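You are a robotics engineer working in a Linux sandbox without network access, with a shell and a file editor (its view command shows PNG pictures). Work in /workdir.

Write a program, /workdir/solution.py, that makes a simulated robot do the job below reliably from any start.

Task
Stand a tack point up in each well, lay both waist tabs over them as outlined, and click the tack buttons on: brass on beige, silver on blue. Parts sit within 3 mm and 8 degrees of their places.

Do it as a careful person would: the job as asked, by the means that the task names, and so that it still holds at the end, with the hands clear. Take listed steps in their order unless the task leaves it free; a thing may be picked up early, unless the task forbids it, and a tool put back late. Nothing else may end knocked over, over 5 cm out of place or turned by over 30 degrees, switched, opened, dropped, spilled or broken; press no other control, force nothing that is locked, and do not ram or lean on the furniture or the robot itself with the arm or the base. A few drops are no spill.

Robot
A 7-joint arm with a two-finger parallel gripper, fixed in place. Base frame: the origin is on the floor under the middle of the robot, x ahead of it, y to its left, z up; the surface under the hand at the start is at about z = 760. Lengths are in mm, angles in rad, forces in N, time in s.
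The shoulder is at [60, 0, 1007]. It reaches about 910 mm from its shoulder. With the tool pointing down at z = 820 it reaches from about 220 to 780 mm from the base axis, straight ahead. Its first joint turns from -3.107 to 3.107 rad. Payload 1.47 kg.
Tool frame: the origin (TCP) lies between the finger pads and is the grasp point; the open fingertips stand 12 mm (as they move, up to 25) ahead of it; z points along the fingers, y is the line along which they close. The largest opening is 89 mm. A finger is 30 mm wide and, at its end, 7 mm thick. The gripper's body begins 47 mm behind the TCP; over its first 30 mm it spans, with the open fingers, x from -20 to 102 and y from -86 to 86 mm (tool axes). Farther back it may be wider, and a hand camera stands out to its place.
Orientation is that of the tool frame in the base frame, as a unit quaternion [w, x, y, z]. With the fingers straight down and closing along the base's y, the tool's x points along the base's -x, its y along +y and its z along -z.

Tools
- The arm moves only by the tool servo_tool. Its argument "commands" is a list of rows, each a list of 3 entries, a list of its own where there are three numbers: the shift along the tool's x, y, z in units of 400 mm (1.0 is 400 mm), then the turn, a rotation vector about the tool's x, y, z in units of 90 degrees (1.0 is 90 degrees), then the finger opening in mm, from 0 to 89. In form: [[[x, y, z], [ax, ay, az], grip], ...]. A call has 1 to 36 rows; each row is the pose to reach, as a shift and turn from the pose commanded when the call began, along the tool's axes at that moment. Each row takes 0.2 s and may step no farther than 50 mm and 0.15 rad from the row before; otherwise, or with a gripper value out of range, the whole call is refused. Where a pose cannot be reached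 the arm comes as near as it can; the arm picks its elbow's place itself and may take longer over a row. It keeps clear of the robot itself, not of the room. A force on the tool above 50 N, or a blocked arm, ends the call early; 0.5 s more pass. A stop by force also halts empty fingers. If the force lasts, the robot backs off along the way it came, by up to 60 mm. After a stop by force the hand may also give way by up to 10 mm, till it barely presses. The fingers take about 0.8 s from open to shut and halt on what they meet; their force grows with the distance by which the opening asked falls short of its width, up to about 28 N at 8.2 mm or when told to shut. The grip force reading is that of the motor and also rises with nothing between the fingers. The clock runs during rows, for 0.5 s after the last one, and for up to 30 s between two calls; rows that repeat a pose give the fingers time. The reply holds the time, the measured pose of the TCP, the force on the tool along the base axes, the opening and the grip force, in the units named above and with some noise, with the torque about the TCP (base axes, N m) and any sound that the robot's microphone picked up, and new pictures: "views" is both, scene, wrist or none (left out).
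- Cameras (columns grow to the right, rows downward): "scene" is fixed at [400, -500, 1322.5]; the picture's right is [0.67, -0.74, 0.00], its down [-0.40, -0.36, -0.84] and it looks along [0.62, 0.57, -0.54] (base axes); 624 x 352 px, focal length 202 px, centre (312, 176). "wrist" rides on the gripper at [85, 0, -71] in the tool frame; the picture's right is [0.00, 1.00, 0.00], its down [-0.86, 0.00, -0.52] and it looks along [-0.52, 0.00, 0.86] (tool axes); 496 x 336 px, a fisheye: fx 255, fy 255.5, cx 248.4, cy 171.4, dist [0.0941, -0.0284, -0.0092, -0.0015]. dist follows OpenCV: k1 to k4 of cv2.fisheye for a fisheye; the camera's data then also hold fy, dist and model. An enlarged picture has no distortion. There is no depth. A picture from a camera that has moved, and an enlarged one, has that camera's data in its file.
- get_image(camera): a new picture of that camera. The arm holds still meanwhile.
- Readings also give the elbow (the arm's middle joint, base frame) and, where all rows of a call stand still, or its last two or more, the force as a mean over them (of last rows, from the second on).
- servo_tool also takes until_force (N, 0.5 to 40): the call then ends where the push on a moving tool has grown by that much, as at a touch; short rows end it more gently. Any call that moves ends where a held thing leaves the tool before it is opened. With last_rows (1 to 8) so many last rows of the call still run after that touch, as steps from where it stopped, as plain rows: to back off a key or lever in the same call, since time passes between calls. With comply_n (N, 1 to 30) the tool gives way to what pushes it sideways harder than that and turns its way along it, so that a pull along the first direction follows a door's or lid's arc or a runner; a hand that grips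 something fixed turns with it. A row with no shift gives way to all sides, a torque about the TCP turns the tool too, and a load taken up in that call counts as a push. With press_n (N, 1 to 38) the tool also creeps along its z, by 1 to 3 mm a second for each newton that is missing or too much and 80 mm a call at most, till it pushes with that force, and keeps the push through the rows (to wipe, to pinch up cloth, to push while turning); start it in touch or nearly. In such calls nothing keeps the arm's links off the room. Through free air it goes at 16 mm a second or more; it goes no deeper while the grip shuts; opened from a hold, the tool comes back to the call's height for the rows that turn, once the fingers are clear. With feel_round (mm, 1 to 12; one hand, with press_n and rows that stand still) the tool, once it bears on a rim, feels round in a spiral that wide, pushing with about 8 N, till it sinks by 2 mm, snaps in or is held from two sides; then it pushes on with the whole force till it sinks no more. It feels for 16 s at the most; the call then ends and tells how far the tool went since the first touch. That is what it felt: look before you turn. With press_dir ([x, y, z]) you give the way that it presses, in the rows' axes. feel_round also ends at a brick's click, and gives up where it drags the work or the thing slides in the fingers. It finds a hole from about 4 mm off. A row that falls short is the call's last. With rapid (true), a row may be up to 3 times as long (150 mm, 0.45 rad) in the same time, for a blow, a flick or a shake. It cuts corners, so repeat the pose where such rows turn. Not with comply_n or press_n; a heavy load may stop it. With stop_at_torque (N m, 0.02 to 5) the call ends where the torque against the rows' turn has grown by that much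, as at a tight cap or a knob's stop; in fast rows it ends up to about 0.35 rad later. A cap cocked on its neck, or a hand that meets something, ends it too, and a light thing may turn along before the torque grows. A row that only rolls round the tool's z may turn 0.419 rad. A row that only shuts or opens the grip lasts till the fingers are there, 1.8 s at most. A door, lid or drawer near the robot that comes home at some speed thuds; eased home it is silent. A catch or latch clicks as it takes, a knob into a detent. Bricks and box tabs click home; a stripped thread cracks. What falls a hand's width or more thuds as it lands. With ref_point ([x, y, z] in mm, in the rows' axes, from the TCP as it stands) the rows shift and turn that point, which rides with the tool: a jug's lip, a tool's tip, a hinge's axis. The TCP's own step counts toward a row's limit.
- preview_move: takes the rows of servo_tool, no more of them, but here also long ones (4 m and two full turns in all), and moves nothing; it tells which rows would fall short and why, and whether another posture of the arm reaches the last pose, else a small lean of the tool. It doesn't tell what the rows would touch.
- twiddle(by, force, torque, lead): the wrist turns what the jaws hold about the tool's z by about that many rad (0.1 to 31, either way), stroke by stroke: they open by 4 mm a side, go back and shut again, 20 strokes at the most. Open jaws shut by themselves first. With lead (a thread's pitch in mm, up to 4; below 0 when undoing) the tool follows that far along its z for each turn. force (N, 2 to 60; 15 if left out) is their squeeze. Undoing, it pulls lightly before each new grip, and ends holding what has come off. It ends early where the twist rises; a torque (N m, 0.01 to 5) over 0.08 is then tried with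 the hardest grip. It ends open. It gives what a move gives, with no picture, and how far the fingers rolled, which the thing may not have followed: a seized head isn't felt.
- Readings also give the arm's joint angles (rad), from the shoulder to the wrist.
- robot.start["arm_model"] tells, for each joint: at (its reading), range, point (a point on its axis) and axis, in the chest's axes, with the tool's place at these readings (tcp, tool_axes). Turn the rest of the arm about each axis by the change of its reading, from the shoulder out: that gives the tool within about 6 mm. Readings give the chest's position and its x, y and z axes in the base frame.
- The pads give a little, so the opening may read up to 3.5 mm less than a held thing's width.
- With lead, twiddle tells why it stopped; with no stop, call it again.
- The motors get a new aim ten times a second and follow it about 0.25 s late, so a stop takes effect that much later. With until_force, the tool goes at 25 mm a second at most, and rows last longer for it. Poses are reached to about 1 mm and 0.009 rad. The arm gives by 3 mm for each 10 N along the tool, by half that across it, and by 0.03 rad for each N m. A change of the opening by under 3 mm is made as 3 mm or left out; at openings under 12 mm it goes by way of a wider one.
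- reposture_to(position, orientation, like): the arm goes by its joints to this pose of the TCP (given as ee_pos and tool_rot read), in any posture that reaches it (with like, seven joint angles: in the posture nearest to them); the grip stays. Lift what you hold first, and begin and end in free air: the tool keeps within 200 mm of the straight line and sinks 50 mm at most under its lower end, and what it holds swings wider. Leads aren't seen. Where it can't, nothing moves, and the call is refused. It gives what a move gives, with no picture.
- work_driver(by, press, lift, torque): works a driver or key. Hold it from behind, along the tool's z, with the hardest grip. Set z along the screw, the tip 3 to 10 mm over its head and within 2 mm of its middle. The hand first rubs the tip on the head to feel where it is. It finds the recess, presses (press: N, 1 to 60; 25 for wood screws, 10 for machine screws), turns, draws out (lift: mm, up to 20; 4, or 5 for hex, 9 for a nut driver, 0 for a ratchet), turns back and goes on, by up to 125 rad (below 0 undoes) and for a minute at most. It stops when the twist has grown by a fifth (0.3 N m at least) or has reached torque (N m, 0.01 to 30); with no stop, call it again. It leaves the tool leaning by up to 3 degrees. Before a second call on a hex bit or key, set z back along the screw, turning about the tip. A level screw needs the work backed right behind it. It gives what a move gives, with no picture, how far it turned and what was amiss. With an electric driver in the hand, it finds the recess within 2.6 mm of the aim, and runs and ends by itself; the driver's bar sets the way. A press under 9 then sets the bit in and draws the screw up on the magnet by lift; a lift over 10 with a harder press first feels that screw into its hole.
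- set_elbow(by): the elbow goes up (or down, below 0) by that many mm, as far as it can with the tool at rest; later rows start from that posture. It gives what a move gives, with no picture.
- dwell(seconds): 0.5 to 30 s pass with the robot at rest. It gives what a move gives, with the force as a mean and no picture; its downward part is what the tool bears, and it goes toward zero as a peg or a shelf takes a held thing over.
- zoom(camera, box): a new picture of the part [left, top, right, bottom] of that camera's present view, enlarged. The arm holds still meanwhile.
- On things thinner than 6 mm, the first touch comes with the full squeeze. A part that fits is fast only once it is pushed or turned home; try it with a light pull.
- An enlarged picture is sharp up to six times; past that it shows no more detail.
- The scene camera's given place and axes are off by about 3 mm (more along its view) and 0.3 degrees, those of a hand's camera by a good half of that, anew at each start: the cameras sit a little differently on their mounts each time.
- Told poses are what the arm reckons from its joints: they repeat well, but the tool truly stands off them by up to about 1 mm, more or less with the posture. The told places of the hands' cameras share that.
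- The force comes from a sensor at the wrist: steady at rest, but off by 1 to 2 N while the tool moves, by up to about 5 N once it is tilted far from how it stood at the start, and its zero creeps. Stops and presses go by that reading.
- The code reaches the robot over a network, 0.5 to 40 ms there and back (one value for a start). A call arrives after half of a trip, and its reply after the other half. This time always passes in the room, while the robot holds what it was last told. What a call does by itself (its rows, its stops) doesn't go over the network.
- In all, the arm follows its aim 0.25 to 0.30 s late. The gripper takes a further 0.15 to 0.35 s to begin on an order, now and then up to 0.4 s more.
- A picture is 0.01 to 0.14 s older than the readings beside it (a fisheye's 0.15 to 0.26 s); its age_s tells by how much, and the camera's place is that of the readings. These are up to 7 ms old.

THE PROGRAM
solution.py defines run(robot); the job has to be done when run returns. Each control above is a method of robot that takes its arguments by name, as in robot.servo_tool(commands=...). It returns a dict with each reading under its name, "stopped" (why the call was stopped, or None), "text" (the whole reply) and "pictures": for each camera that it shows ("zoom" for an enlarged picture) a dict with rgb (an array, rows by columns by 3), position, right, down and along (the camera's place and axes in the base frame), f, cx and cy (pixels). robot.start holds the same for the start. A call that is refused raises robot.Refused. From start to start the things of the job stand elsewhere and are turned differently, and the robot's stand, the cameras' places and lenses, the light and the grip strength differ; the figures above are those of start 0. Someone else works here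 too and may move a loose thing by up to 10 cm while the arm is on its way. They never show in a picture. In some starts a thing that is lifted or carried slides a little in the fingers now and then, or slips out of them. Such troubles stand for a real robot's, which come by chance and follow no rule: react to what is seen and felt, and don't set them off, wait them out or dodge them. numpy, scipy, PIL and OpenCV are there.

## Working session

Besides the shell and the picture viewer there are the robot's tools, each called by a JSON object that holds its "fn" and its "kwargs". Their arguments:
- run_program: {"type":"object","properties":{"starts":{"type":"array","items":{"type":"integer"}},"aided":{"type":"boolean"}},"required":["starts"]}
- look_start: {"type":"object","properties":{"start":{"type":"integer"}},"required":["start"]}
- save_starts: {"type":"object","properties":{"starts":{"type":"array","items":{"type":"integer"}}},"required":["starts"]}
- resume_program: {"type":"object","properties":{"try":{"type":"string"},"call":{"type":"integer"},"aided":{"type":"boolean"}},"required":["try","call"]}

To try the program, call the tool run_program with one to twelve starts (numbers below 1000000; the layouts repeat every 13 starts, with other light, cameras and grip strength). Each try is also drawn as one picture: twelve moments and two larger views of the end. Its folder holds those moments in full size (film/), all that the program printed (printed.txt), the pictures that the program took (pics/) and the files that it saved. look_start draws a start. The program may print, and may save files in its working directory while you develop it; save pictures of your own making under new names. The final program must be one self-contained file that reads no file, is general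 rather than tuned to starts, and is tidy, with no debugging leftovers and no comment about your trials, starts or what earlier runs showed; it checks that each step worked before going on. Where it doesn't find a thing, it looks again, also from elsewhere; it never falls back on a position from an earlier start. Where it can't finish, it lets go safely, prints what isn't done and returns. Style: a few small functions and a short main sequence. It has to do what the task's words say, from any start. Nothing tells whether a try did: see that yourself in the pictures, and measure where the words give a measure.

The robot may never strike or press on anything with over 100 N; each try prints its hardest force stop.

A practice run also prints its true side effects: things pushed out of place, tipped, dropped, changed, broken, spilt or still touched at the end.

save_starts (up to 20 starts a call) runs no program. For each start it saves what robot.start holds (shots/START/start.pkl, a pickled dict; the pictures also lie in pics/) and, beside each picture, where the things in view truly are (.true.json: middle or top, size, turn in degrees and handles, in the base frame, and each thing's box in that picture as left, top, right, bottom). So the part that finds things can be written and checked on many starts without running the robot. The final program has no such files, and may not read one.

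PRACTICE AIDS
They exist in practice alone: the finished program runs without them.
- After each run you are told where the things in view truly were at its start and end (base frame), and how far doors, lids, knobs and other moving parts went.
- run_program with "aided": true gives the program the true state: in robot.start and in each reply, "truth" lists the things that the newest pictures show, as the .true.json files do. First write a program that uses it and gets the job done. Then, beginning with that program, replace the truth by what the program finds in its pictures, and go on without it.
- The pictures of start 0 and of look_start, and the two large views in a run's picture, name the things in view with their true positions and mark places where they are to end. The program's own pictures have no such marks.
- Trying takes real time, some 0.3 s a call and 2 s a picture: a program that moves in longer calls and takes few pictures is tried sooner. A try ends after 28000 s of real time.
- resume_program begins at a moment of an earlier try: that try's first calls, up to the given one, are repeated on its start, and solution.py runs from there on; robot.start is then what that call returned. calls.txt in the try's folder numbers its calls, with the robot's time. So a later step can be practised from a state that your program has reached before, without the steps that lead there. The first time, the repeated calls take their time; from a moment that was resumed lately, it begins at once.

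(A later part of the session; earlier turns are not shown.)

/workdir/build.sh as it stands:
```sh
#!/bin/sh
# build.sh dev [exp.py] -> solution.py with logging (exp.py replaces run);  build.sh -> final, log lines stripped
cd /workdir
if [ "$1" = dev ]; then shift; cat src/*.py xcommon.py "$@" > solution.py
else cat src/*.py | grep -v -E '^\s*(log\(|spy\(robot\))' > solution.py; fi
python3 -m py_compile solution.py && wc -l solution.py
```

```bash
cd /workdir && cp -r src src_v8 && ./build.sh && sed -n 1,560p solution.py
```

```text
1412 solution.py
"""Sets jeans buttons: tacks into the jig's wells, waist tabs over them, buttons clicked on top.

Everything is found in the hand camera's pictures by fitting edge models of the things.
Lengths are in mm, angles in rad, places in the base frame.
"""
from collections import namedtuple
from functools import lru_cache
from itertools import islice, product

import cv2
import numpy as np
from scipy import ndimage
from scipy.optimize import least_squares
from scipy.spatial.transform import Rotation

UP = np.array([0.0, 0.0, 1.0])
TABLE = 760.0       # nominal level of the table
HIGH = 1130.0       # a level of the TCP above all the furniture
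FREE = TABLE + 180  # the level of the TCP above which a leaning hand may swing
CARRY = TABLE + 70  # the level of the fingertips on their way over the table
JIG_HALF, JIG_HEIGHT, WELL_DEPTH = (90.0, 64.0), 13.0, 3.0
TAB_WIDTH, TAB_HEIGHT, BOARD_HEIGHT = 36.0, 4.0, 6.0
WELLS = (-52.0, -12.0, 42.0)                # along the jig, and along a tab
ROWS = {"beige": -34.0, "blue": 34.0}       # across the jig
TAB_COLOURS = {"beige": (0.22, 0.32), "blue": (-0.45, -0.32)}   # redness, yellowness


# ---------------------------------------------------------------- geometry

def unit(v):
    return v / (np.linalg.norm(v, axis=-1, keepdims=True) + 1e-12)


def heading(angle):
    return np.array([np.cos(angle), np.sin(angle), 0.0])


def bearing(v):
    return np.arctan2(v[1], v[0])


def wrap(angle):
    return (angle + np.pi) % (2 * np.pi) - np.pi


def any_within(places, point, radius):
    """Whether one of the places is that near to the point, seen from above."""
    return any(np.linalg.norm((place - point)[:2]) < radius for place in places)


def turn(vector):
    return cv2.Rodrigues(np.array(vector, float))[0]


def project(pic, points):
    """Pixel places of points in a pinhole or fisheye picture."""
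    d = points - pic["position"]
    x, y, z = d @ pic["right"], d @ pic["down"], d @ pic["along"]
    if "dist" in pic:
        r = np.hypot(x, y) + 1e-9
        angle = np.arctan2(r, z)
        gain = angle * np.polyval([*pic["dist"][::-1], 1], angle ** 2) / r
    else:
        gain = 1 / np.maximum(z, 1e-3)
    return np.stack([pic["cx"] + pic["f"] * x * gain, pic["cy"] + pic.get("fy", pic["f"]) * y * gain], -1)


def onto_level(eye, points, z):
    """Where the rays from the eye through the points meet the level z."""
    return eye + (points - eye) * (z - eye[2]) / (points[..., 2:] - eye[2])


# ---------------------------------------------------------------- edge models
# A model maps a pose and the camera's place to edge points, their tangents and which are seen.

def polygon(corners, step):
    corners = np.c_[corners, np.zeros(len(corners))]
    points, tangents = [], []
    for a, b in zip(corners, np.roll(corners, -1, 0)):
        length = np.linalg.norm(b - a)
        along = np.linspace(2, length - 2, int(length / step))
        points += [a + s * unit(b - a) for s in along]
        tangents += [unit(b - a)] * len(along)
    return np.array(points), np.array(tangents)


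def circle(x, y, radius, count):
    a = np.arange(count) * 2 * np.pi / count
    radial = np.c_[np.cos(a), np.sin(a), 0 * a]
    return [x, y, 0] + radius * radial, np.cross(UP, radial)


def arrow(back, shoulder, tip, half, y=0.0):
    return polygon(np.array([[back, -half], [shoulder, -half], [tip, 0], [shoulder, half], [back, half]]) + [0, y], 3.0)


class Flat:
    """Edges in one plane. Pose: place, heading, and lean about the base's x and y."""

    def __init__(self, *pieces):
        self.points, self.tangents = (np.vstack(p) for p in zip(*pieces))

    @staticmethod
    def axes(pose):
        return turn([pose[4], pose[5], 0]) @ turn(pose[3] * UP)

    def at(self, pose):
        return pose[:3] + self.points @ self.axes(pose).T

    def __call__(self, pose, eye, cull=True):
        return self.at(pose), self.tangents @ self.axes(pose).T, np.ones(len(self.points), bool)


class Turned:
    """A body of revolution, given by (height, radius) of its outline and of further rings on its faces.

    Pose: the middle, then the rotation that takes its axis from upright.
    Only edges that stand more than front ahead of the axis, toward the camera, count as seen."""

    def __init__(self, profile, rings, front=-np.inf):
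        self.height, self.radius, self.front = profile[-1][0], max(r for _, r in profile), front
        self.profile = np.array(profile) - [self.height / 2, 0]
        pieces = [circle(0, 0, r, int(14 + 4 * r)) for _, r in rings]
        self.points = np.vstack([p + (h - self.height / 2) * UP for (p, _), (h, _) in zip(pieces, rings)])
        self.tangents = np.vstack([t for _, t in pieces])
        walls = [(np.arange(a[0] + 0.5, b[0], 0.8), a[1])
                 for a, b in zip(self.profile, self.profile[1:]) if a[1] == b[1]]
        self.walls = np.array([(h, side * r) for hs, r in walls for h in hs for side in (-1, 1)])

    def rise(self, tilt):
        """How far the middle is above the lowest point."""
        return (self.profile @ [-np.cos(tilt), np.sin(tilt)]).max()

    def __call__(self, pose, eye, cull=True):
        R = turn([pose[3], pose[4], 0])
        sight = unit((eye - pose[:3]) @ R)
        side = unit(np.cross(UP, sight + 1e-6))
        points = np.vstack([self.points, self.walls[:, :1] * UP + self.walls[:, 1:] * side])
        tangents = np.vstack([self.tangents, np.tile(UP, (len(self.walls), 1))])
        seen = None
        if cull:
            ray = points[:, None] + np.arange(0.6, 20, 0.7)[:, None] * sight
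            bound = np.interp(ray[..., 2], *self.profile.T, left=0, right=0)
            seen = ~(np.hypot(ray[..., 0], ray[..., 1]) < bound - 0.15).any(1)
            seen &= np.linalg.norm(np.cross(tangents, sight), axis=1) > 0.35
            seen &= points @ np.cross(side, UP) > self.front
        return pose[:3] + points @ R.T, tangents @ R.T, seen


JIG = Flat(*[arrow(-77.5 - d, 59.07 + 0.39 * d, 81.38 + 1.48 * d, 20.51 + d, y)  # both edges of each printed outline
             for y in ROWS.values() for d in (-1.15, 1.15)])
TAB = Flat(arrow(-75, 57, 78, 18), *[circle(x, 0, 2.85, 16) for x in WELLS])
TACK_SHAPE = ([(0, 6.4), (0.4, 7), (1.75, 7), (2.5, 6.2), (2.51, 2), (13, 2), (15, 0.5)],
              [(0.3, 6.9), (1.75, 7), (2.5, 6.2), (13, 2)])
TACK = Turned(*TACK_SHAPE)
HELD_TACK = Turned(*TACK_SHAPE, front=2.5)               # the rim that shows beside the fingers
POINT = Turned([(0, 2), (6, 2), (8, 0.5)], [(6, 2)])     # what stands out of a tab
BUTTON = Turned([(0, 6.05), (3.4, 6.05), (4.5, 9.45), (10, 9.45), (11, 8.55)],
                [(0, 3.4), (0, 6.05), (4.5, 9.45), (10, 9.45), (11, 8.55), (11, 7.35)])


# ---------------------------------------------------------------- fitting models to pictures

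DARK = 14.0
TONES = np.array([[1 / 3, 2, 0], [1 / 3, -2, 1], [1 / 3, 0, -1]], np.float32)


def tones(rgb):
    """Brightness, redness and yellowness on a log scale; shadows change the last two little."""
    return np.log(rgb + DARK) @ TONES


def plan(pic, centre, half, step):
    """Tones of the picture laid onto the level of centre (rows along y), and where they are valid."""
    s = np.arange(-round(half / step), round(half / step) + 1) * step
    x, y = np.meshgrid(s, s)
    uv = project(pic, centre + np.dstack([x, y, 0 * x])).astype(np.float32)
    shrink = step * pic["f"] / np.linalg.norm(centre - pic["position"])
    rgb = cv2.GaussianBlur(pic["rgb"].astype(np.float32), (0, 0), max(0.4 * shrink, 0.3))
    valid = ((uv > 1) & (uv < np.array(rgb.shape[1::-1]) - 2)).all(-1)
    return tones(cv2.remap(rgb, uv, None, cv2.INTER_LINEAR, borderMode=cv2.BORDER_REPLICATE)), valid


def edge_field(tone, valid, blur=1.0):
    """Direction of the edges as a doubled angle, with a length near 1 where they are clear."""
    gx, gy = (ndimage.gaussian_filter(tone, (blur, blur, 0), order=o) for o in ((0, 1, 0), (1, 0, 0)))
    z = ((gx + 1j * gy) ** 2).sum(-1) / ((gx ** 2 + gy ** 2).sum(-1) + (0.03 / blur) ** 2) * valid
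    return np.dstack([z.real, z.imag]).astype(np.float32)


def stencil(model, pose, eye, step, size):
    """The model's edges as they would lie in a plan on the pose's level; all directions count about alike."""
    points, tangents, seen = model(pose, eye)
    at = onto_level(eye, points[seen], pose[2])
    along = onto_level(eye, points[seen] + 0.1 * tangents[seen], pose[2]) - at
    angle = 2 * np.arctan2(along[:, 1], along[:, 0])
    col, row = (np.round((at - pose[:3])[:, :2] / step).astype(int).clip(-size, size) + size).T
    weight = 1 / (0.02 + np.exp(2 * np.cos(angle - angle[:, None]) - 2).mean(1))
    image = np.zeros((2 * size + 1, 2 * size + 1, 2), np.float32)
    np.add.at(image, (row, col), -(weight * [np.cos(angle), np.sin(angle)]).T / weight.sum())
    return image


def score_maps(model, pics, centre, attitudes, span, step, heights=(0.0,)):
    """For each attitude and height: (the pose at centre, a plan of how well the model matches all pictures)."""
    size = int(np.linalg.norm(model.points, axis=1).max() * (1.5 if isinstance(model, Turned) else 1.1) / step)
    fields = [edge_field(*plan(pic, centre, (round(span / step) + size) * step, step)) for pic in pics]
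    for attitude in attitudes:
        pose = np.r_[centre, attitude]
        maps = [cv2.matchTemplate(field, stencil(model, pose, pic["position"], step, size), cv2.TM_CCORR)
                for pic, field in zip(pics, fields)]
        for dz in heights:
            shifts = [(onto_level(pic["position"], centre + dz * UP, centre[2]) - centre)[:2] / step for pic in pics]
            moved = [cv2.warpAffine(m, np.c_[np.eye(2), -shift], m.shape[::-1]) for m, shift in zip(maps, shifts)]
            yield np.r_[centre + dz * UP, attitude], np.mean(moved, axis=0)


def search(model, pics, centre, attitudes, span, step, heights=(0.0,)):
    """The best match (score, pose) for each attitude and height within span of centre, best first."""
    found = []
    for pose, scores in score_maps(model, pics, centre, attitudes, span, step, heights):
        _, score, _, cell = cv2.minMaxLoc(scores)
        pose[:2] += (np.array(cell) - len(scores) // 2) * step
        found.append((score, pose))
    return sorted(found, key=lambda f: -f[0])


def agreement(model, pics, pose):
    """The match of the model at just this pose."""
    return search(model, pics, pose[:3], [pose[3:]], 0.25, 0.25)[0][0]


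def best_of(model, pics, poses):
    """The pose that matches best, as (score, pose)."""
    return max(((agreement(model, pics, pose), pose) for pose in poses), key=lambda f: f[0])


def peaks(model, pic, centre, attitudes, span, step, least):
    """All separate matches (score, pose) in a picture that score more than least."""
    best = which = 0
    for number, (_, scores) in enumerate(score_maps(model, [pic], centre, attitudes, span, step)):
        which, best = np.where(scores > best, number, which), np.maximum(best, scores)
    cells = np.argwhere((best == ndimage.maximum_filter(best, int(15 / step))) & (best > least))
    places = centre + np.c_[cells[:, ::-1] - len(best) // 2, np.zeros(len(cells))] * step
    return [(best[row, col], np.r_[place, attitudes[which[row, col]]]) for place, (row, col) in zip(places, cells)]


def nearest_edges(model, pose, pic, reach):
    """For each visible model point the edge near it: (point numbers, pixel, normal in mm a pixel, weight)."""
    points, tangents, seen = model(pose, pic["position"])
    uv = project(pic, points)
    along = unit(project(pic, points + 0.1 * tangents) - uv)
    scale = pic["f"] / np.mean((points - pic["position"]) @ pic["along"])
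    index = np.flatnonzero(seen & (uv > 4).all(1) & (uv < np.array(pic["rgb"].shape[1::-1]) - 5).all(1))
    uv, normal = uv[index], along[index] @ [[0, 1], [-1, 0]]
    blur = max(0.8, 0.12 * scale)
    s = np.arange(-reach * scale - 3 * blur, reach * scale + 3 * blur, 0.25)
    at = (uv[:, None] + s[:, None] * normal[:, None]).astype(np.float32)
    if len(index) == 0:
        return index, uv, normal, np.zeros(0)
    rgb = cv2.remap(cv2.GaussianBlur(pic["rgb"].astype(np.float32), (0, 0), 0.6 * blur), at, None, cv2.INTER_LINEAR)
    light = ndimage.gaussian_filter1d(rgb, 24 * blur, axis=1) + DARK
    change = ndimage.gaussian_filter1d(rgb, 3 * blur, axis=1, order=1) / light
    slope = np.linalg.norm(change @ TONES, axis=2) * 4 * blur
    crests = slope * (slope == ndimage.maximum_filter1d(slope, 3, axis=1))
    strength = crests / (crests + 0.06) * np.exp(-0.5 * (s / (0.6 * reach * scale)) ** 2)
    best = strength.argmax(1)
    return index, uv + s[best, None] * normal, normal / scale, strength.max(1)


def misfit(model, pose, pic, edges):
    index, uv, normal, weight = edges
    return ((project(pic, model(pose, pic["position"], False)[0][index]) - uv) * normal).sum(1) * weight


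def refine(model, pose, pics, reaches, free=None):
    """Pulls the model onto the pictures' edges. Returns (how well they agree, 0 to 1; pose)."""
    free = np.arange(len(pose)) if free is None else np.array(free)
    scale = np.r_[1, 1, 1, np.full(len(pose) - 3, 1 / np.abs(model.points).max())][free]
    for reach in reaches:
        edges = [nearest_edges(model, pose, pic, reach) for pic in pics]

        def moved(change):
            return pose + np.bincount(free, change * scale, len(pose))

        def errors(change):
            return np.concatenate([misfit(model, moved(change), p, e) for p, e in zip(pics, edges)] + [0.03 * change])

        pose = moved(least_squares(errors, np.zeros(len(free)), loss="cauchy", f_scale=0.25 * reach, max_nfev=6).x)
    weights = np.concatenate([nearest_edges(model, pose, pic, reaches[-1])[3] for pic in pics])
    return weights.sum() / max(len(weights), 30), pose


# ---------------------------------------------------------------- telling parts in pictures

Kind = namedtuple("Kind", "name model colour")
COPPER = Kind("tack", TACK, (1.15, 0.6))
BRASS = Kind("brass button", BUTTON, (0.72, 1.2))
SILVER = Kind("silver button", BUTTON, (0.14, 0.09))
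Part = namedtuple("Part", "kind pose")


def leanings(model, count):
    """Rotations that spread a part's axis evenly, count steps to half a turn. A tack can't stand on its point."""
    return [tilt * heading(a)[:2] for tilt in np.linspace(0, np.pi, count + 1) if model is BUTTON or tilt < 2.2
            for a in np.linspace(0, 2 * np.pi, max(1, round(2 * count * np.sin(tilt))), endpoint=False)]


def axis_of(pose):
    return turn([pose[3], pose[4], 0])[:, 2]


def tone_at(pic, point, half):
    return np.median(plan(pic, point, half, half / 8)[0], axis=(0, 1))


def colour_at(pic, point, half):
    """Redness and yellowness round a point."""
    return tone_at(pic, point, half)[1:]


def weakest_sides(model, pic, pose):
    """The model's match in the three worst of eight sectors round its middle. Corners of other things fail here."""
    field, image = edge_field(*plan(pic, pose[:3], 15, 0.5)), stencil(model, pose, pic["position"], 0.5, 29)
    sector = np.floor(np.arctan2(*np.mgrid[-29:30, -29:30]) * 4 / np.pi) % 8
    pieces = [image * (sector == number)[..., None] for number in range(8)]
    scores = [cv2.matchTemplate(field, piece, cv2.TM_CCORR).max() / (np.linalg.norm(piece, axis=2).sum() + 1e-6)
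              for piece in pieces]
    return np.mean(sorted(scores)[:3])


def sightings(pic, centre, span, axes):
    """Places that may hold a part, as (promise, kind, place), in a square of the picture with these level axes."""
    pic, found = dict(pic, **{key: pic[key] @ axes for key in ("position", "right", "down", "along")}), []
    for model in (TACK, BUTTON):
        for score, pose in peaks(model, pic, centre @ axes, leanings(model, 9), span, 0.7, 0.4):
            shape, colour = (score + weakest_sides(model, pic, pose)) / 2, colour_at(pic, pose[:3], 0.65 * model.radius)
            found += [(shape - min(0.2 * np.linalg.norm(colour - kind.colour), 0.12), kind, axes @ pose[:3])
                      for kind in (COPPER, BRASS, SILVER) if kind.model is model]
    rivals = [max(promise for promise, _, other in found if any_within([other], place, 10)) for _, _, place in found]
    return [(promise - (rival - promise) / 2, kind, place) for (promise, kind, place), rival in zip(found, rivals)]


def tilt_of(pose):
    return np.arccos(np.clip(axis_of(pose)[2], -1, 1))


def foot_of(model, pose):
    """The level of a part's lowest point."""
    return pose[2] - model.rise(tilt_of(pose))


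def polish(model, pics, pose):
    """The model's best pose close to this one."""
    leans = [pose[3:] + change for change in product((0, -0.09, 0.09), repeat=2)]
    _, pose = search(model, pics, pose[:3], leans, 1.6, 0.4, np.linspace(-1.5, 1.5, 7))[0]
    return refine(model, pose, pics, (1, 0.7, 0.7, 0.4, 0.4, 0.4))[1]


def fit_part(model, pics, point, span):
    """The model's best pose near the point in two or more pictures: (score, pose). Upright is preferred.
    Where the likeliest guesses match only weakly, more are tried, and more finely."""
    def rated(pose):
        return agreement(model, pics, pose) + 0.03 * (tilt_of(pose) < 0.1), pose

    heights = np.arange(TABLE + 2, TABLE + 32, 1.25) - point[2]
    found = search(model, pics, point, leanings(model, 12), span, 0.5, heights)
    guesses = list(islice((pose for _, pose in found if foot_of(model, pose) > TABLE - 2.5), 300))
    upright, unlike = [pose for pose in guesses if not pose[3:].any()], []
    for pose in guesses:
        if len(unlike) < 4 and all(axis_of(pose) @ axis_of(other) < 0.85 for other in unlike):
            unlike.append(pose)
    fits = [rated(refine(model, pose, pics, (1, 0.7, 0.4, 0.4))[1]) for pose in guesses[:2] + upright[:1] + unlike[1:2]]
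    score, best = max(fits, key=lambda fit: fit[0])
    if score < 0.65:
        fits += [rated(polish(model, pics, pose)) for pose in [best] + unlike]
    return max(fits, key=lambda fit: fit[0])


def likeliest_part(pics, point, span):
    """What part the views may show near the point: (score, part). A button on its side gets a lead,
    since its flanks mirror the table and give faint edges."""
    (tack, tack_pose), (button, pose) = (fit_part(model, pics, point, span) for model in (TACK, BUTTON))
    if tack > button:
        redness = max(colour_at(pic, tack_pose[:3], 4)[0] for pic in pics)
        score, part = tack - 0.1 * (redness < 0.5), Part(COPPER, tack_pose)
    else:
        yellowness = np.median([colour_at(pic, pose[:3], 6)[1] for pic in pics])
        score, part = button + 0.06 * (0.7 < tilt_of(pose) < 2.2), Part(BRASS if yellowness > 0.65 else SILVER, pose)
    return score * (foot_of(part.kind.model, part.pose) > TABLE - 4), part


def identify(pics, point):
    """The part at the point or else near it, or None. A weak match may be the edge of a better one."""
    for span in (12, 28):
        score, part = likeliest_part(pics, point, span)
        if 0.4 < score < 0.65 and not any_within([point], part.pose[:3], 4):
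            score, part = likeliest_part(pics, part.pose[:3], 12)
        if score > 0.47:
            return part
    return None


# ---------------------------------------------------------------- the arm and its camera

SHOULDER = np.array([60.0, 0.0, 1007.0])
WRIST = 247.0         # how far the wrist's joint is behind the TCP
STRAIGHT_DOWN = 0.54  # the pitch at which the camera looks straight down


def attitude(yaw, pitch=0.0):
    """Tool axes with the camera looking toward yaw. At pitch 0 the fingers point straight down."""
    c, s = np.cos(yaw), np.sin(yaw)
    return np.array([[-c, -s, 0], [-s, c, 0], [0, 0, -1.0]]) @ turn([0, pitch, 0])


def swing_level(R):
    """The lowest level from or to which the hand travels in this attitude."""
    return FREE if R[2, 2] > -0.98 else CARRY


def roll(p, R):
    """About what the last joint reads at this pose."""
    return wrap(bearing(p - SHOULDER) - bearing(R[:, 1]) - np.pi / 2)


def spare_reach(p, R):
    """How much farther the arm could stretch at this pose."""
    wrist = p - WRIST * R[:, 2] - SHOULDER
    along = wrist @ R[:, 2]
    return 640 - np.hypot(along, np.sqrt(wrist @ wrist - along ** 2) - 76)


def reachable(p, R, margin=0.0):
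    cramped = any_within([SHOULDER], p - WRIST * R[:, 2], 170)
    return spare_reach(p, R) > margin and not cramped and abs(roll(p, R)) < 2.75


def leaned(p, R):
    """The attitude R, with the fingers leaning outward by the few degrees that it may take to reach p."""
    leans = [turn(angle * unit(np.cross(p - SHOULDER, UP))) @ R for angle in np.linspace(0, 0.12, 13)]
    return next((lean for lean in leans if spare_reach(p, lean) > 0), leans[-1])


def fingertips(opening):
    """How far the fingertips stand ahead of the TCP."""
    return np.sqrt(55 ** 2 - (opening / 2 - 9) ** 2) - 30


class Arm:
    def __init__(self, robot):
        self.robot, self.grip, self.clicks, self.pops = robot, 89.0, 0, 0
        self.note(robot.start)
        pic = robot.start["pictures"]["wrist"]
        self.lens = {key: pic[key] for key in ("f", "fy", "cx", "cy", "dist")}
        self.camera_axes = self.R.T @ np.c_[pic["right"], pic["down"], pic["along"]]
        self.mount = self.told_mount = np.r_[(pic["position"] - self.p) @ self.R @ self.camera_axes, 0, 0, 0]

    def note(self, reply, aim=None):
        """Takes in a reply; aim is the pose that was commanded, kept as long as the tool is really there."""
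        self.reply = reply
        heard = " ".join(line for line in reply["text"].splitlines() if line.startswith("heard"))
        self.clicks += "snap" in heard or "click" in heard
        self.pops += "pop" in heard
        self.p = np.array(reply["ee_pos"], float)
        self.R = Rotation.from_quat(np.roll(reply["tool_rot"], -1)).as_matrix()
        self.arrived = (aim is not None and not reply["stopped"]
                        and np.linalg.norm(aim[0] - self.p) < 3 and np.abs(aim[1] - self.R).max() < 0.025)
        self.aim = aim if self.arrived else (self.p, self.R)
        return self.arrived

    def move(self, p=None, R=None, grip=None, step=40.0, hold=2, **options):
        """Goes straight to a pose and tells whether it got there."""
        here, axes = self.aim
        p, R = here if p is None else p, axes if R is None else R
        self.grip = self.grip if grip is None else float(grip)
        shift, swing = (p - here) @ axes, Rotation.from_matrix(axes.T @ R).as_rotvec()
        count = int(np.clip(np.ceil(max(np.linalg.norm(shift) / step, np.linalg.norm(swing) / 0.12)), 1, 36 - hold))
        shares = np.minimum(np.arange(1, count + hold + 1) / count, 1)
        rows = [[list(s * shift / 400), list(s * swing / (np.pi / 2)), self.grip] for s in shares]
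        return self.note(self.robot.servo_tool(commands=rows, **options), (p, R))

    def rise(self, level, step=40.0):
        """Goes straight up to the level, if it is lower."""
        if self.p[2] < level - 1:
            self.move(np.r_[self.aim[0][:2], level], step=step)

    def travel(self, p, R):
        """Goes through free air to a pose, ending with the elbow up. Where there is no such way,
        it tries from higher up, and then in any posture."""
        usual = dict(like=[bearing(p - WRIST * R[:, 2] - SHOULDER), 0.4, 0.0, 1.7, 0.0, 1.2, roll(p, R)])
        quaternion = np.roll(Rotation.from_matrix(R).as_quat(), 1)
        for level, posture in ((max(swing_level(R), swing_level(self.R)), usual), (FREE + 100, usual), (FREE, {})):
            self.rise(level)
            try:
                stopped = self.robot.reposture_to(position=list(p), orientation=list(quaternion), **posture)["stopped"]
            except self.robot.Refused:
                continue
            return self.note(self.robot.dwell(seconds=1.0), None if stopped else (p, R))
        return False

    def face(self, point, distance, pitch=STRAIGHT_DOWN, swing=0.0, tip=0.0):
        """Aims the camera at the point from that distance. It looks toward the base, or is swung from there
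        about the vertical, or tipped to one side; the pitch gives way where the arm wouldn't reach."""
        inward = bearing(SHOULDER - point)
        self.rise(CARRY + 70)
        for change in sorted(np.arange(-0.5, 0.85, 0.1), key=abs):
            R = turn(tip * heading(inward)) @ attitude(inward + swing, pitch + change)
            p, sight = point - R @ self.camera_axes @ (self.mount[:3] + distance * UP), R @ self.camera_axes[:, 2]
            p = p + sight * max(swing_level(R) - p[2], 0) / sight[2]
            if pitch + change > -0.01 and reachable(p, R) and self.travel(p, R):
                return True
        return False

    def look(self, points, margin):
        """An enlarged picture of one or more points and a margin round them."""
        camera = mounted(dict(self.lens, tcp=self.p, told=self.R @ self.camera_axes), self.mount)
        points = np.atleast_2d(points)
        uv = project(camera, points)
        u, v = (uv.min(0) + uv.max(0)) / 2
        distance = np.linalg.norm(points.mean(0) - camera["position"])
        size = max(np.ptp(uv, axis=0).max() / 2 + margin * camera["f"] / distance, 42)
        u, v = np.clip(u, size, 496 - size), np.clip(v, min(size, 168), max(336 - size, 168))
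        box = np.clip([u - size, v - size, u + size, v + size], 0, [496, 336, 496, 336])
        return self.picture(self.robot.zoom(camera="wrist", box=[int(b) for b in box]), "zoom")

    def glance(self):
        """The camera's whole view."""
        return self.picture(self.robot.get_image(camera="wrist"), "wrist")

    def picture(self, reply, name):
        pic = reply["pictures"][name]
        told = np.c_[pic["right"], pic["down"], pic["along"]]
        self.seen = mounted(dict(pic, tcp=pic["position"] - told @ self.told_mount[:3], told=told), self.mount)
        return self.seen


def mounted(pic, mount):
    """The picture's camera data for a camera that sits on the hand as mount says (place, turn)."""
    A = pic["told"] @ turn(mount[3:])
    return dict(pic, position=pic["tcp"] + A @ mount[:3], right=A[:, 0], down=A[:, 1], along=A[:, 2])


# ---------------------------------------------------------------- the jig

class Unfinished(Exception):
    """The job can't be carried on."""


def match_flat(model, pic, centre, yaws, span, step):
    """The best match (score, pose) of a level model."""
    return search(model, [pic], centre, [(yaw, 0, 0) for yaw in yaws], span, step)[0]


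def spot_jig(arm):
    """Looks round from high up for the jig's outlines."""
    arm.rise(HIGH)
    start = bearing(arm.p)
    for swing in (0.3, 0.0, -0.3, 0.6, -0.6, 0.9, -0.9, 1.3, -1.3):
        point = 540 * heading(start + swing) + (TABLE + JIG_HEIGHT) * UP
```

```bash
cd /workdir && sed -n 561,1060p solution.py
```

```text
        if arm.face(point, 480):
            score, pose = match_flat(JIG, arm.glance(), point, np.arange(0, 2 * np.pi, 0.05), 300, 1.6)
            if score > 0.78:
                return pose
    raise Unfinished("the jig was not found")


def fit_jig(pic, pose):
    """The jig's pose near the given one, in an uncalibrated picture."""
    _, pose = match_flat(JIG, pic, pose[:3], pose[3] + np.linspace(-0.05, 0.05, 9), 10, 0.6)
    return refine(JIG, pose, [pic], (2, 1.5, 1, 0.6, 0.6))


def calibrate(arm):
    """Finds the jig, and the camera's true place on the hand from views of it and a touch."""
    for _ in range(3):
        pose = spot_jig(arm)
        pics = [arm.look(JIG.at(pose), 20)
                for swing, pitch, distance in ((0, 0.5, 330), (2.1, 0, 220), (0, 0, 200), (-2.1, 0, 220))
                if arm.face(pose[:3], distance, pitch, swing)]
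        fits = [fit_jig(pic, pose) for pic in pics]
        if len(fits) < 3 or min(quality for quality, _ in fits) < 0.5:
            continue
        edges = [nearest_edges(JIG, fit, pic, 0.6) for (_, fit), pic in zip(fits, pics)]

        def errors(x, top=None):
            seen = [misfit(JIG, np.r_[x[6:], 0, 0], mounted(pic, x[:6]), e) for pic, e in zip(pics, edges)]
            told = (x[:6] - arm.told_mount) / np.repeat([4, 0.01], 3)
            return np.concatenate(seen + [told, [0 if top is None else 10 * (x[8] - top)]])

        result = least_squares(errors, np.r_[arm.mount, fits[0][1][:4]], x_scale="jac")
        top = touch(arm, result.x[6:9]) if result.fun.std() < 0.3 else None
        if top is not None:
            result = least_squares(errors, result.x, x_scale="jac", args=(top,))
            arm.mount = result.x[:6]
            return np.r_[result.x[6:], 0, 0]
    raise Unfinished("the views of the jig do not agree")


def touch(arm, point):
    """The level at which the shut fingers feel a surface near the point, or None."""
    p = point + fingertips(0) * UP
    arm.move(grip=0)
    arm.travel(p + 50 * UP, attitude(bearing(SHOULDER - p)))
    arm.move(p + 6 * UP, until_force=3)
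    level = None if arm.move(p - 5 * UP, step=0.7, until_force=2) else arm.p[2] - fingertips(0)
    arm.move(p + 50 * UP, grip=89)
    return level if level is not None and abs(level - point[2]) < 3 else None


# ---------------------------------------------------------------- finding things on the table

class Bench:
    """What is known of the work place."""

    def __init__(self, arm):
        self.arm, self.jig = arm, None
        self.sightings, self.surveys = [], 0  # where loose parts may lie
        self.refuted, self.misses = [], []    # places that held no part; places and attitudes of failed grasps
        self.hold = None                      # on the thing in the fingers
        self.between_pads = 0.0               # the tool's y at which the camera sees a held tack
        self.homes = {}                       # for each tab, the pose in which it can be laid aside
        self.clicked = {}                     # for each well whose button is on, how many pops had been heard by then

    def at(self, x, y, z=0.0):
        """A point given in the jig's axes."""
        return self.jig[:3] + turn(self.jig[3] * UP) @ [x, y, z]

    def distance(self, points):
        """How far points are from the jig's middle, seen from above."""
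        return np.linalg.norm((points - self.jig[:3])[..., :2], axis=-1)

    def gap(self, points):
        """How far points are outside the jig's body, seen from above."""
        local = (points - self.jig[:3]) @ turn(self.jig[3] * UP)
        return np.linalg.norm(np.maximum(np.abs(local[..., :2]) - JIG_HALF, 0), axis=-1)

    def wells(self):
        return [self.at(x, y) for x, y in product(WELLS, ROWS.values())]

    def level(self, points):
        """How high the table, the jig and the tacks and buttons on it stand at these points."""
        radii = [12 if well in self.clicked else 5 for well in product(WELLS, ROWS.values())]
        at_tack = (np.linalg.norm((points[:, None] - self.wells())[..., :2], axis=2) < radii).any(1)
        return self.jig[2] - JIG_HEIGHT * (self.gap(points) > 0) + (TACK.height - WELL_DEPTH) * at_tack

    def missed_at(self, place):
        """The attitudes of the grasps that failed there."""
        return [R for spot, R in self.misses if any_within([spot], place, 10)]


def jig_stayed(bench):
    """Tells whether the present view clearly shows the jig in its place. A sharp fit renews that place,
    but only a little once there are tabs, whose edges pass for the outlines."""
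    known = bench.jig
    pic = bench.arm.look(JIG.at(known), 12)
    score, pose = match_flat(JIG, pic, known[:3], known[3] + np.linspace(-0.04, 0.04, 7), 9, 0.6)
    quality, pose = refine(JIG, pose, [pic], (1, 0.6, 0.6), free=[0, 1, 3])
    stayed = score > 0.5 and any_within([known[:3]], pose[:3], 4) and abs(pose[3] - known[3]) < 0.04
    if stayed and quality > 0.5 and (not bench.homes or any_within([known[:3]], pose[:3], 1.5)):
        bench.jig = pose
    return stayed


def jig_moved(bench):
    """Finds the jig anew from above and tells whether it has been moved. In its known place a weaker match will do,
    since a tab may hide some of the outlines."""
    arm, known = bench.arm, bench.jig
    arm.face(known[:3], 400, pitch=0.3)
    pic = arm.look(known[:3], 220)
    there, pose = match_flat(JIG, pic, known[:3], known[3] + np.arange(-1, 1, 0.04), 130, 1.3)
    here, _ = match_flat(JIG, pic, known[:3], [known[3]], 4, 1.3)
    pose = known if here > max(there - 0.15, 0.33) else pose if there > 0.5 else np.r_[spot_jig(arm)[:4], 0, 0]
    pic = arm.look(JIG.at(pose), 20)
    _, pose = match_flat(JIG, pic, np.r_[pose[:2], known[2]], pose[3] + np.linspace(-0.05, 0.05, 9), 10, 0.6)
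    _, pose = refine(JIG, pose, [pic], (1, 0.6, 0.6), free=[0, 1, 3])
    moved = np.linalg.norm(JIG.at(pose) - JIG.at(known), axis=1).max() > 3.5
    bench.jig = pose if moved else known
    return moved


def survey(bench):
    """Scans the table round the jig for parts, each time from a little elsewhere."""
    arm, change = bench.arm, bench.surveys % 3
    axes = turn(bearing(bench.jig[:3] - SHOULDER) * UP)
    middle, size = np.r_[bench.jig[:2], TABLE + 7] + 25 * change * heading(2.4 * bench.surveys), 62 + 12 * change
    corners = np.array(list(product((-size, size), (-size, size), [0]))) @ axes.T
    bench.sightings, bench.surveys = [], bench.surveys + 1
    arm.move(grip=89)
    arm.face(middle, 480)
    for i, j in ((-1, 0), (-1, -1), (1, -1), (1, 0), (1, 1), (-1, 1)):
        centre = middle + axes @ [120 * i, 240 * j, 0]
        if arm.face(centre, 480, pitch=0.4):
            for tile in centre + corners:
                bench.sightings += sightings(arm.look(tile + corners, 18), tile, size + 4, axes)


def views(bench, point, half):
    """Pictures of the point from up to three sides, the last from above. The hand keeps to the jig's side."""
    arm = bench.arm
    side = np.copysign(1, np.cross(point - SHOULDER, point - bench.jig[:3])[2])
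    slant = 0.5 if np.linalg.norm((point - SHOULDER)[:2]) > 580 else -0.5
    arm.move(grip=89)
    return [arm.look(point, half) for pitch, tip in ((slant, 0), (0, -0.55 * side), (0, 0))
            if arm.face(point, 290 if bench.distance(point) < 130 else 350, STRAIGHT_DOWN + pitch, tip=tip)]


def settled(bench, part):
    """The part on the exact level of the table or the button board, if it lies about there."""
    levels = bench.jig[2] - JIG_HEIGHT + np.array([0, BOARD_HEIGHT])
    change = min(levels - foot_of(part.kind.model, part.pose), key=abs)
    if abs(change) > 3 or bench.gap(part.pose[:3]) == 0:
        return part
    return part._replace(pose=part.pose + [0, 0, change, 0, 0])


def examine(bench, point):
    """The part that lies at the point or else near it, or None. What is set at other wells doesn't count."""
    pics = views(bench, point, 45)
    part = identify(pics, point) if len(pics) > 1 else None
    for x, y in product(WELLS, ROWS.values()):
        if part and not any_within([point], bench.at(x, y), 0.01):
            radius = 12 if (x, y) in bench.clicked else 4 * (tilt_of(part.pose) < 0.3)
            part = None if any_within([part.pose[:3]], bench.at(x, y), radius) else part
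    return part and settled(bench, part)


def find_part(bench, kind):
    """Examines the most promising places till one holds a part of this kind; surveys again where they don't."""
    for attempt in range(5):
        if attempt or not bench.sightings:
            survey(bench)
        if attempt == 3:
            bench.refuted = []
        for _ in range(4 + 4 * attempt):
            barred = bench.refuted + (bench.wells() if attempt < 2 else [bench.at(*well) for well in bench.clicked])
            hopes = [s for s in bench.sightings if s[1] is kind and not any_within(barred, s[2], 9)]
            if not hopes:
                break
            _, _, place = max(hopes, key=lambda s: s[0] - 0.04 * len(bench.missed_at(s[2])))
            part = examine(bench, place)
            bench.sightings = [s for s in bench.sightings if not any_within([place], s[2], 10)]
            if part is None:
                bench.refuted.append(place)
            elif part.kind is kind:
                return part
            else:
                bench.sightings.append((1.0, part.kind, part.pose[:3]))
    raise Unfinished(f"no loose {kind.name} was found")


def tab_shows(pic, name, point):
    """Whether the picture has this tab's colour round the point. Redness counts less, as the light changes it most."""
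    return np.linalg.norm((colour_at(pic, point, 10) - TAB_COLOURS[name]) * [0.6, 1]) < 0.3


def find_tab(bench, name, buttons):
    """The pose of the tab of this colour. The buttons that it has on hide some of its edges."""
    arm = bench.arm
    arm.move(grip=89)
    for shift in (0, 150, -150, 60, -60):
        centre = bench.jig[:3] + shift * heading(bearing(bench.jig[:3]) + np.pi / 2)
        if arm.face(centre, 480, pitch=0.4):
            pic = arm.glance()
            found = peaks(TAB, pic, centre, [(yaw, 0, 0) for yaw in np.arange(0, 2 * np.pi, 0.05)], 330, 1.4, 0.4)
            found = [f for f in found if tab_shows(pic, name, f[1][:3] + 15 * heading(f[1][3]))]
            for _, guess in sorted(found, key=lambda f: -f[0])[:3]:
                pose = examine_tab(bench, guess, 0.62 - 0.035 * buttons)
                if pose is not None:
                    return pose
    raise Unfinished(f"the {name} tab was not found")


def examine_tab(bench, guess, least):
    """The exact pose of a tab that lies about as guessed, or None. Level is preferred."""
    pics = views(bench, guess[:3], 100)
    if len(pics) < 2:
        return None
    changes = product(np.linspace(-0.05, 0.05, 5), np.linspace(-0.55, 0.55, 9), np.linspace(-0.25, 0.25, 9))
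    attitudes = [(guess[3] + yaw, *(turn(guess[3] * UP) @ [across, along, 0])[:2]) for yaw, across, along in changes]
    found = search(TAB, pics, np.r_[guess[:2], TABLE + 20], attitudes, 12, 1.0, np.linspace(-17, 17, 18))
    score, pose = best_of(TAB, pics, [refine(TAB, pose, pics, (1.5, 1, 0.6, 0.6))[1] for _, pose in found[:4]])
    _, level = refine(TAB, np.r_[pose[:4], 0, 0], pics, (1.5, 1, 0.6, 0.6), free=[0, 1, 2, 3])
    return None if score < least else level if agreement(TAB, pics, level) > score - 0.05 else pose


# ---------------------------------------------------------------- choosing how to take a part

# Where a part is held: how far above its middle, how wide it is there, and how far inside the fingertips.
Grip = namedtuple("Grip", "height width depth")
CAP, PIN, HEAD = Grip(1.75, 18.9, 3.6), Grip(3.0, 4.0, 4.9), Grip(-6.4, 14.0, 3.5)
# The tool's pose, the width held, the pitch to set the part down with, the tilt left then, and whether it needs none.
Grasp = namedtuple("Grasp", "p R width release left final")
PITCHES = (-0.21, 1.19)  # beyond these the hand's body would come down on the table
TIPS = fingertips(18)
PENCIL_RADIUS, PENCIL_ENDS = 3.9, 17.0  # its ends go that far beyond its paint


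def pencil_axis(paint):
    """The middle, direction and half length of a pencil that has its red paint at these points, or None."""
    if len(paint) < 100:
        return None
    along = np.linalg.svd(paint - paint.mean(0), full_matrices=False)[2][0]
    spread = (paint - paint.mean(0)) @ along
    return paint.mean(0) + (spread.min() + spread.max()) / 2 * along, along, np.ptp(spread) / 2 + PENCIL_ENDS


class Clutter:
    """What the hand should keep off, in a view from above: things with strong edges, and above all
    the pencil, which rolls at the lightest touch."""

    def __init__(self, pic, centre, half):
        tone, valid = plan(pic, centre, half, 1.0)
        slopes = [ndimage.gaussian_filter(tone, (1.3, 1.3, 0), order=order) for order in ((0, 1, 0), (1, 0, 0))]
        self.edges = np.where(valid, np.clip(np.linalg.norm(slopes, axis=(0, 3)) / 0.08 - 0.7, 0, 1), 1)
        x, y = np.meshgrid(*[np.arange(-half, half + 1.0)] * 2)
        self.points = centre + np.dstack([x, y, 0 * x])
        blobs, _ = ndimage.label(valid & (tone[..., 1] - tone[..., 2] > 1.4))
        self.pencil = pencil_axis(self.points[blobs == 1 + np.bincount(blobs.ravel(), minlength=2)[1:].argmax()])

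    def at(self, points):
        return ndimage.map_coordinates(self.edges, (points - self.points[0, 0]).T[1::-1], order=0)

    def from_pencil(self, points):
        """How near these points come to the pencil on their way down."""
        if self.pencil is None:
            return np.inf
        middle, along, half = self.pencil
        off = points - middle - np.clip((points - middle) @ along, -half, half)[:, None] * along
        off[:, 2] = np.maximum(points[:, 2] - TABLE - PENCIL_RADIUS, 0)
        return np.linalg.norm(off, axis=1).min() - PENCIL_RADIUS


def opening_for(width):
    return max(width + 12, 18)


@lru_cache
def hand_points(width):
    """Points on the fingers, open for a thing of that width, and on the rest of the hand, in the tool's axes."""
    across = np.outer((-1, 1), opening_for(width) / 2 + np.array([-4, -1, 2, 5, 8, 11])).ravel()
    fingers = product(np.linspace(-17, 17, 11), across, TIPS - np.array([0, 8, 20]))
    knuckles = product((-15, 0, 15), (-55, -45, -35, 35, 45, 55), (-5, -25))
    body = product((-20, 40, 102), (-86, -43, 0, 43, 86), (-47, -77))
    wrist = product((-50, 50), (-40, -20, 0, 20, 40), (-100, -130, -160, -200, -250))
    return np.array([*fingers, *knuckles, *body, *wrist])


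def crowding(bench, clutter, points, place):
    """How badly the hand's points, at work on the place, come near things there or lean out toward the furniture."""
    height = np.maximum(points[:, 2] - TABLE - 6, 0)
    near_things = clutter.at(points) @ (np.exp(-height / 10) + 0.15 * (height < 55)) / 35
    outward = bench.distance(points).max() - max(260, bench.distance(place) + 45)
    return near_things + (max(outward, 0) / 25) ** 2 + 1.5 * max(1.5 - clutter.from_pencil(points), 0)


def sag(R, opening):
    """How far the fingers' lowest corner is below the TCP."""
    return np.abs(R[2, :2]) @ [15, opening / 2 + 7] - TIPS * R[2, 2]


def attitudes_round(axis):
    """Attitudes of the hand that have this axis between the pads, each with the pitch that makes it upright."""
    level = unit(np.cross(axis, UP) + [0, 1e-6, 0])
    for spin, upright_at in product(np.arange(36) * np.pi / 18, np.arange(-36, 36) * np.pi / 36):
        y = turn(spin * axis) @ level
        R = np.c_[np.cross(axis, y), y, -axis] @ turn([0, upright_at, 0])
        if abs(y[2]) < 0.45 and PITCHES[0] <= np.arctan2(R[2, 0], -R[2, 2]) <= PITCHES[1]:
            yield R, upright_at


def stays_lying(model, tilt):
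    """Whether a part that is let go at this tilt falls on its side rather than upright."""
    return tilt > (0.6 if model is BUTTON else 0.95)


def grasps(part):
    """The ways to take a part across its axis, as (effort, grasp). The effort grows with the regrasps still needed."""
    model, middle, tilt = part.kind.model, part.pose[:3], tilt_of(part.pose)
    upright = tilt < 0.13
    axis = UP if upright else axis_of(part.pose)
    grip = CAP if model is BUTTON else PIN if tilt < 1.2 else HEAD
    opening, centre = opening_for(grip.width), middle + grip.height * axis
    for (R, upright_at), x in product(attitudes_round(axis), (-11, 0, 11)):
        p = centre - R @ [x, 0, TIPS - grip.depth]
        p = p + max(foot_of(model, part.pose) + 0.8 - p[2] + sag(R, opening), 0) * UP
        on_pad = (centre - p) @ R
        if abs(on_pad[0]) > 13.5 or on_pad[2] > TIPS - 1.5 or (grip is PIN and upright_at and x * upright_at >= 0):
            continue
        release = np.clip(upright_at, *PITCHES)
        left, pitched = abs(upright_at - release), attitude(0, release)
        fall = sag(pitched, opening) + pitched[2] @ ((middle - p) @ R) - model.rise(left)
        final = upright and upright_at == 0
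        regrasps = (not final) + stays_lying(model, left) + (left > 1.8)
        lean = np.arccos(min(-R[2, 2], 1))
        off_pad = 0.4 * (x < 11) if grip is PIN else 0.015 * abs(x)
        effort = 1.5 * regrasps + 1.2 * left + 0.5 * lean + 0.2 * abs(release) + 2 * abs(R[2, 1]) + 0.15 * max(fall, 0)
        yield effort + off_pad, Grasp(p, R, grip.width, release, left, final)


def pinches(part):
    """Grasps along a leaning part's axis, by its top. They only serve to take it out of a tight place."""
    model, tilt = part.kind.model, tilt_of(part.pose)
    points, level = model(part.pose, SHOULDER, False)[0], foot_of(model, part.pose) + 9.5
    top = points[points[:, 2] > level]
    for yaw, x in product((np.pi / 2, -np.pi / 2) if np.sin(tilt) > 0.4 else (), (-11, 0, 11)):
        R = attitude(bearing(axis_of(part.pose)) + yaw)
        centre = R @ ((top @ R).min(0) + (top @ R).max(0)) / 2
        p = np.r_[(centre - x * R[:, 0])[:2], level + TIPS]
        yield Grasp(p, R, BUTTON.height if model is BUTTON else 3.3, 0.0, tilt, False)


def choose_grasp(bench, part):
    """The best grasp that is unlike those that failed there. The camera has to be over the part."""
    place, tried = part.pose[:3], bench.missed_at(part.pose[:3])
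    clutter = Clutter(bench.arm.look(place, 110), place, 110)
    clutter.edges[np.linalg.norm(clutter.points - place, axis=2) < part.kind.model.radius + 3.5] = 0
    clutter.edges[(bench.gap(clutter.points) == 0) & (bench.gap(place) > 0)] = 3
    options = list(grasps(part))
    options += [(min(effort for effort, _ in options) + 2, pinch) for pinch in pinches(part)]
    options = [(effort, grasp) for effort, grasp in options if reachable(grasp.p, grasp.R, 4)]
    if not options:
        raise Unfinished(f"a {part.kind.name} is out of reach")

    def cost(option):
        effort, (p, R, width, *_) = option
        repeats = sum(np.exp(-2 * np.sum((R - other) ** 2)) + (R[:, 1] @ other[:, 1]) ** 16 for other in tried)
        effort += 2.5 * (R[2, 2] > -0.6 and bench.distance(place) > 170) + 0.05 * abs(roll(p, R))
        return effort + crowding(bench, clutter, p + hand_points(width) @ R.T, place) + 0.8 * repeats

    _, grasp = min(options, key=cost)
    return grasp


def free_spot(bench):
    """A bare place on the table beside the jig, and the clutter round it."""
    centre = np.r_[bench.jig[:2], TABLE]
    bench.arm.face(centre, 450)
    clutter = Clutter(bench.arm.look(centre, 220), centre, 200)
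    room = ndimage.distance_transform_edt(clutter.edges < 0.6)
    gap = bench.gap(clutter.points)
    remote = np.abs(np.linalg.norm((clutter.points - SHOULDER)[..., :2], axis=2) - 520)
    merit = np.minimum(np.minimum(room, gap), 45) - 0.05 * remote - 100 * (gap > room + 12)
    return clutter.points[np.unravel_index(merit.argmax(), merit.shape)], clutter


# ---------------------------------------------------------------- handling

# The held thing's width, its middle and axes in the tool's axes, and the tool's pose for putting it back.
Hold = namedtuple("Hold", "width middle axes origin")


def carried(p, R):
    """The place over p at which the fingers clear all that lies on the table."""
    return np.r_[p[:2], CARRY + sag(R, 20)]


def near_jig(bench, p, R):
    """The first place on the way from p to the jig that is clear of the furniture and in easy reach.
    If possible it is also well back from the table's near edge, in case something falls."""
    middle, across = bench.jig[:3], heading(bench.jig[3] + np.pi / 2)
    across = across * np.sign(across @ (SHOULDER - middle))
    way = np.vstack([np.linspace(p, middle + shift * heading(bearing(SHOULDER - middle)), 50) for shift in (0, 90)])
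    way[:, 2] = max(p[2], swing_level(R))
    places = [q for q in way if bench.distance(q) < 150 and reachable(q, R, 10)]
    return min(places, key=lambda q: max((q - middle) @ across, 45), default=way[-1])


def approach(bench, p, R):
    """Comes to the pose from above. The hand swings only near the jig, and feels its way from there."""
    arm, over = bench.arm, carried(p, R)
    return arm.travel(near_jig(bench, over, R), R) and arm.move(over, R, until_force=8) and arm.move(p, until_force=6)


def withdraw(bench):
    """Goes up, and back toward the jig."""
    arm = bench.arm
    arm.rise(carried(*arm.aim)[2], step=15)
    arm.move(near_jig(bench, *arm.aim))


def lower(arm, p, force, beyond=3.0):
    """Goes slowly down to p, and on beyond it, till something is touched. Tells how far above p the tool stays."""
    arm.move(p - beyond * UP, step=1.0, until_force=force)
    return arm.p[2] - p[2]


def thread(arm, aims, catch, play, force):
    """Lowers to the first aim. Where the held thing stays on an edge, catch higher, it takes the aim that
    fits the level of that touch, and tries by play to each side. Tells how far above the aim the tool stays."""
    p = aims[0]
    for side in ((0, 0), (0, 0), (1, 0), (-1, 0), (0, 1), (0, -1), (0, 0)):
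        above = p + play * arm.aim[1][:, :2] @ side + (catch + 6) * UP
        arm.rise(above[2], step=5)
        if not arm.move(above, until_force=6) or lower(arm, np.r_[above[:2], p[2]], force) < 0.65 * catch:
            break
        p = min(aims, key=lambda aim: abs(aim[2] + catch - arm.p[2]))
    return arm.p[2] - p[2]


def holding(bench):
    """Whether the fingers are as far apart as the thing that they took is wide."""
    return bench.hold is not None and -2.5 < bench.arm.reply["opening"] - bench.hold.width < 2


def seize(bench, p, R, width, middle, axes, squeeze):
    """Goes down round a thing with this middle and these axes, and shuts the fingers unless something is in the way."""
    arm = bench.arm
    if arm.move(p + 12 * unit(UP - R[2, 1] * R[:, 1]), R, until_force=6) and lower(arm, p, 3, 0) < 2.6:
        if not arm.arrived:
            arm.move(arm.p + 0.7 * UP)
        bench.hold = Hold(width, (middle - arm.p) @ arm.R, arm.R.T @ axes, (arm.p, arm.R))
        arm.move(grip=squeeze)
        if not holding(bench):
            arm.move(grip=opening_for(width))


def let_go(bench):
    bench.arm.move(grip=opening_for(bench.hold.width) + 2, hold=4)
    bench.hold = None
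    withdraw(bench)


def put_back(bench):
    """Lays the held thing where it came from."""
    arm, (p, R) = bench.arm, bench.hold.origin
    withdraw(bench)
    if holding(bench):
        approach(bench, p + 15 * UP, R)
        lower(arm, np.r_[arm.p[:2], p[2]], 3)
    let_go(bench)


def deliver(bench, kind, placed):
    """Lets go of a part that got into its place. Any other goes back, and is noted there."""
    p, R = bench.hold.origin
    if not placed and holding(bench):
        bench.sightings.append((1.0, kind, p + R @ bench.hold.middle))
    (let_go if placed else put_back)(bench)


def refind(arm, model, pose, span):
    """A part's match and pose in a close picture, given its level and lean."""
    pics = [arm.look(pose[:3], 16 + span)]
    guesses = [search(model, pics, pose[:3], [pose[3:]], reach, 0.3)[0][1] for reach in (1.5, span)]
    return best_of(model, pics, [refine(model, guess, pics, (0.7, 0.4, 0.4), free=[0, 1])[1] for guess in guesses])


def pick(bench, part, grasp):
    """Takes a part up, after a last close look at it. Tells whether it is in the fingers."""
    arm, bench.hold = bench.arm, None
    arm.move(grip=opening_for(grasp.width))
    if approach(bench, grasp.p + 28 * unit(UP - grasp.R[2, 1] * grasp.R[:, 1]), grasp.R):
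        score, pose = refind(arm, part.kind.model, part.pose, 6)
        if score > 0.4:
            p = grasp.p + pose[:3] - part.pose[:3]
            seize(bench, p, grasp.R, grasp.width, pose[:3], turn([pose[3], pose[4], 0]), squeeze=0)
    withdraw(bench)
    return holding(bench)
```

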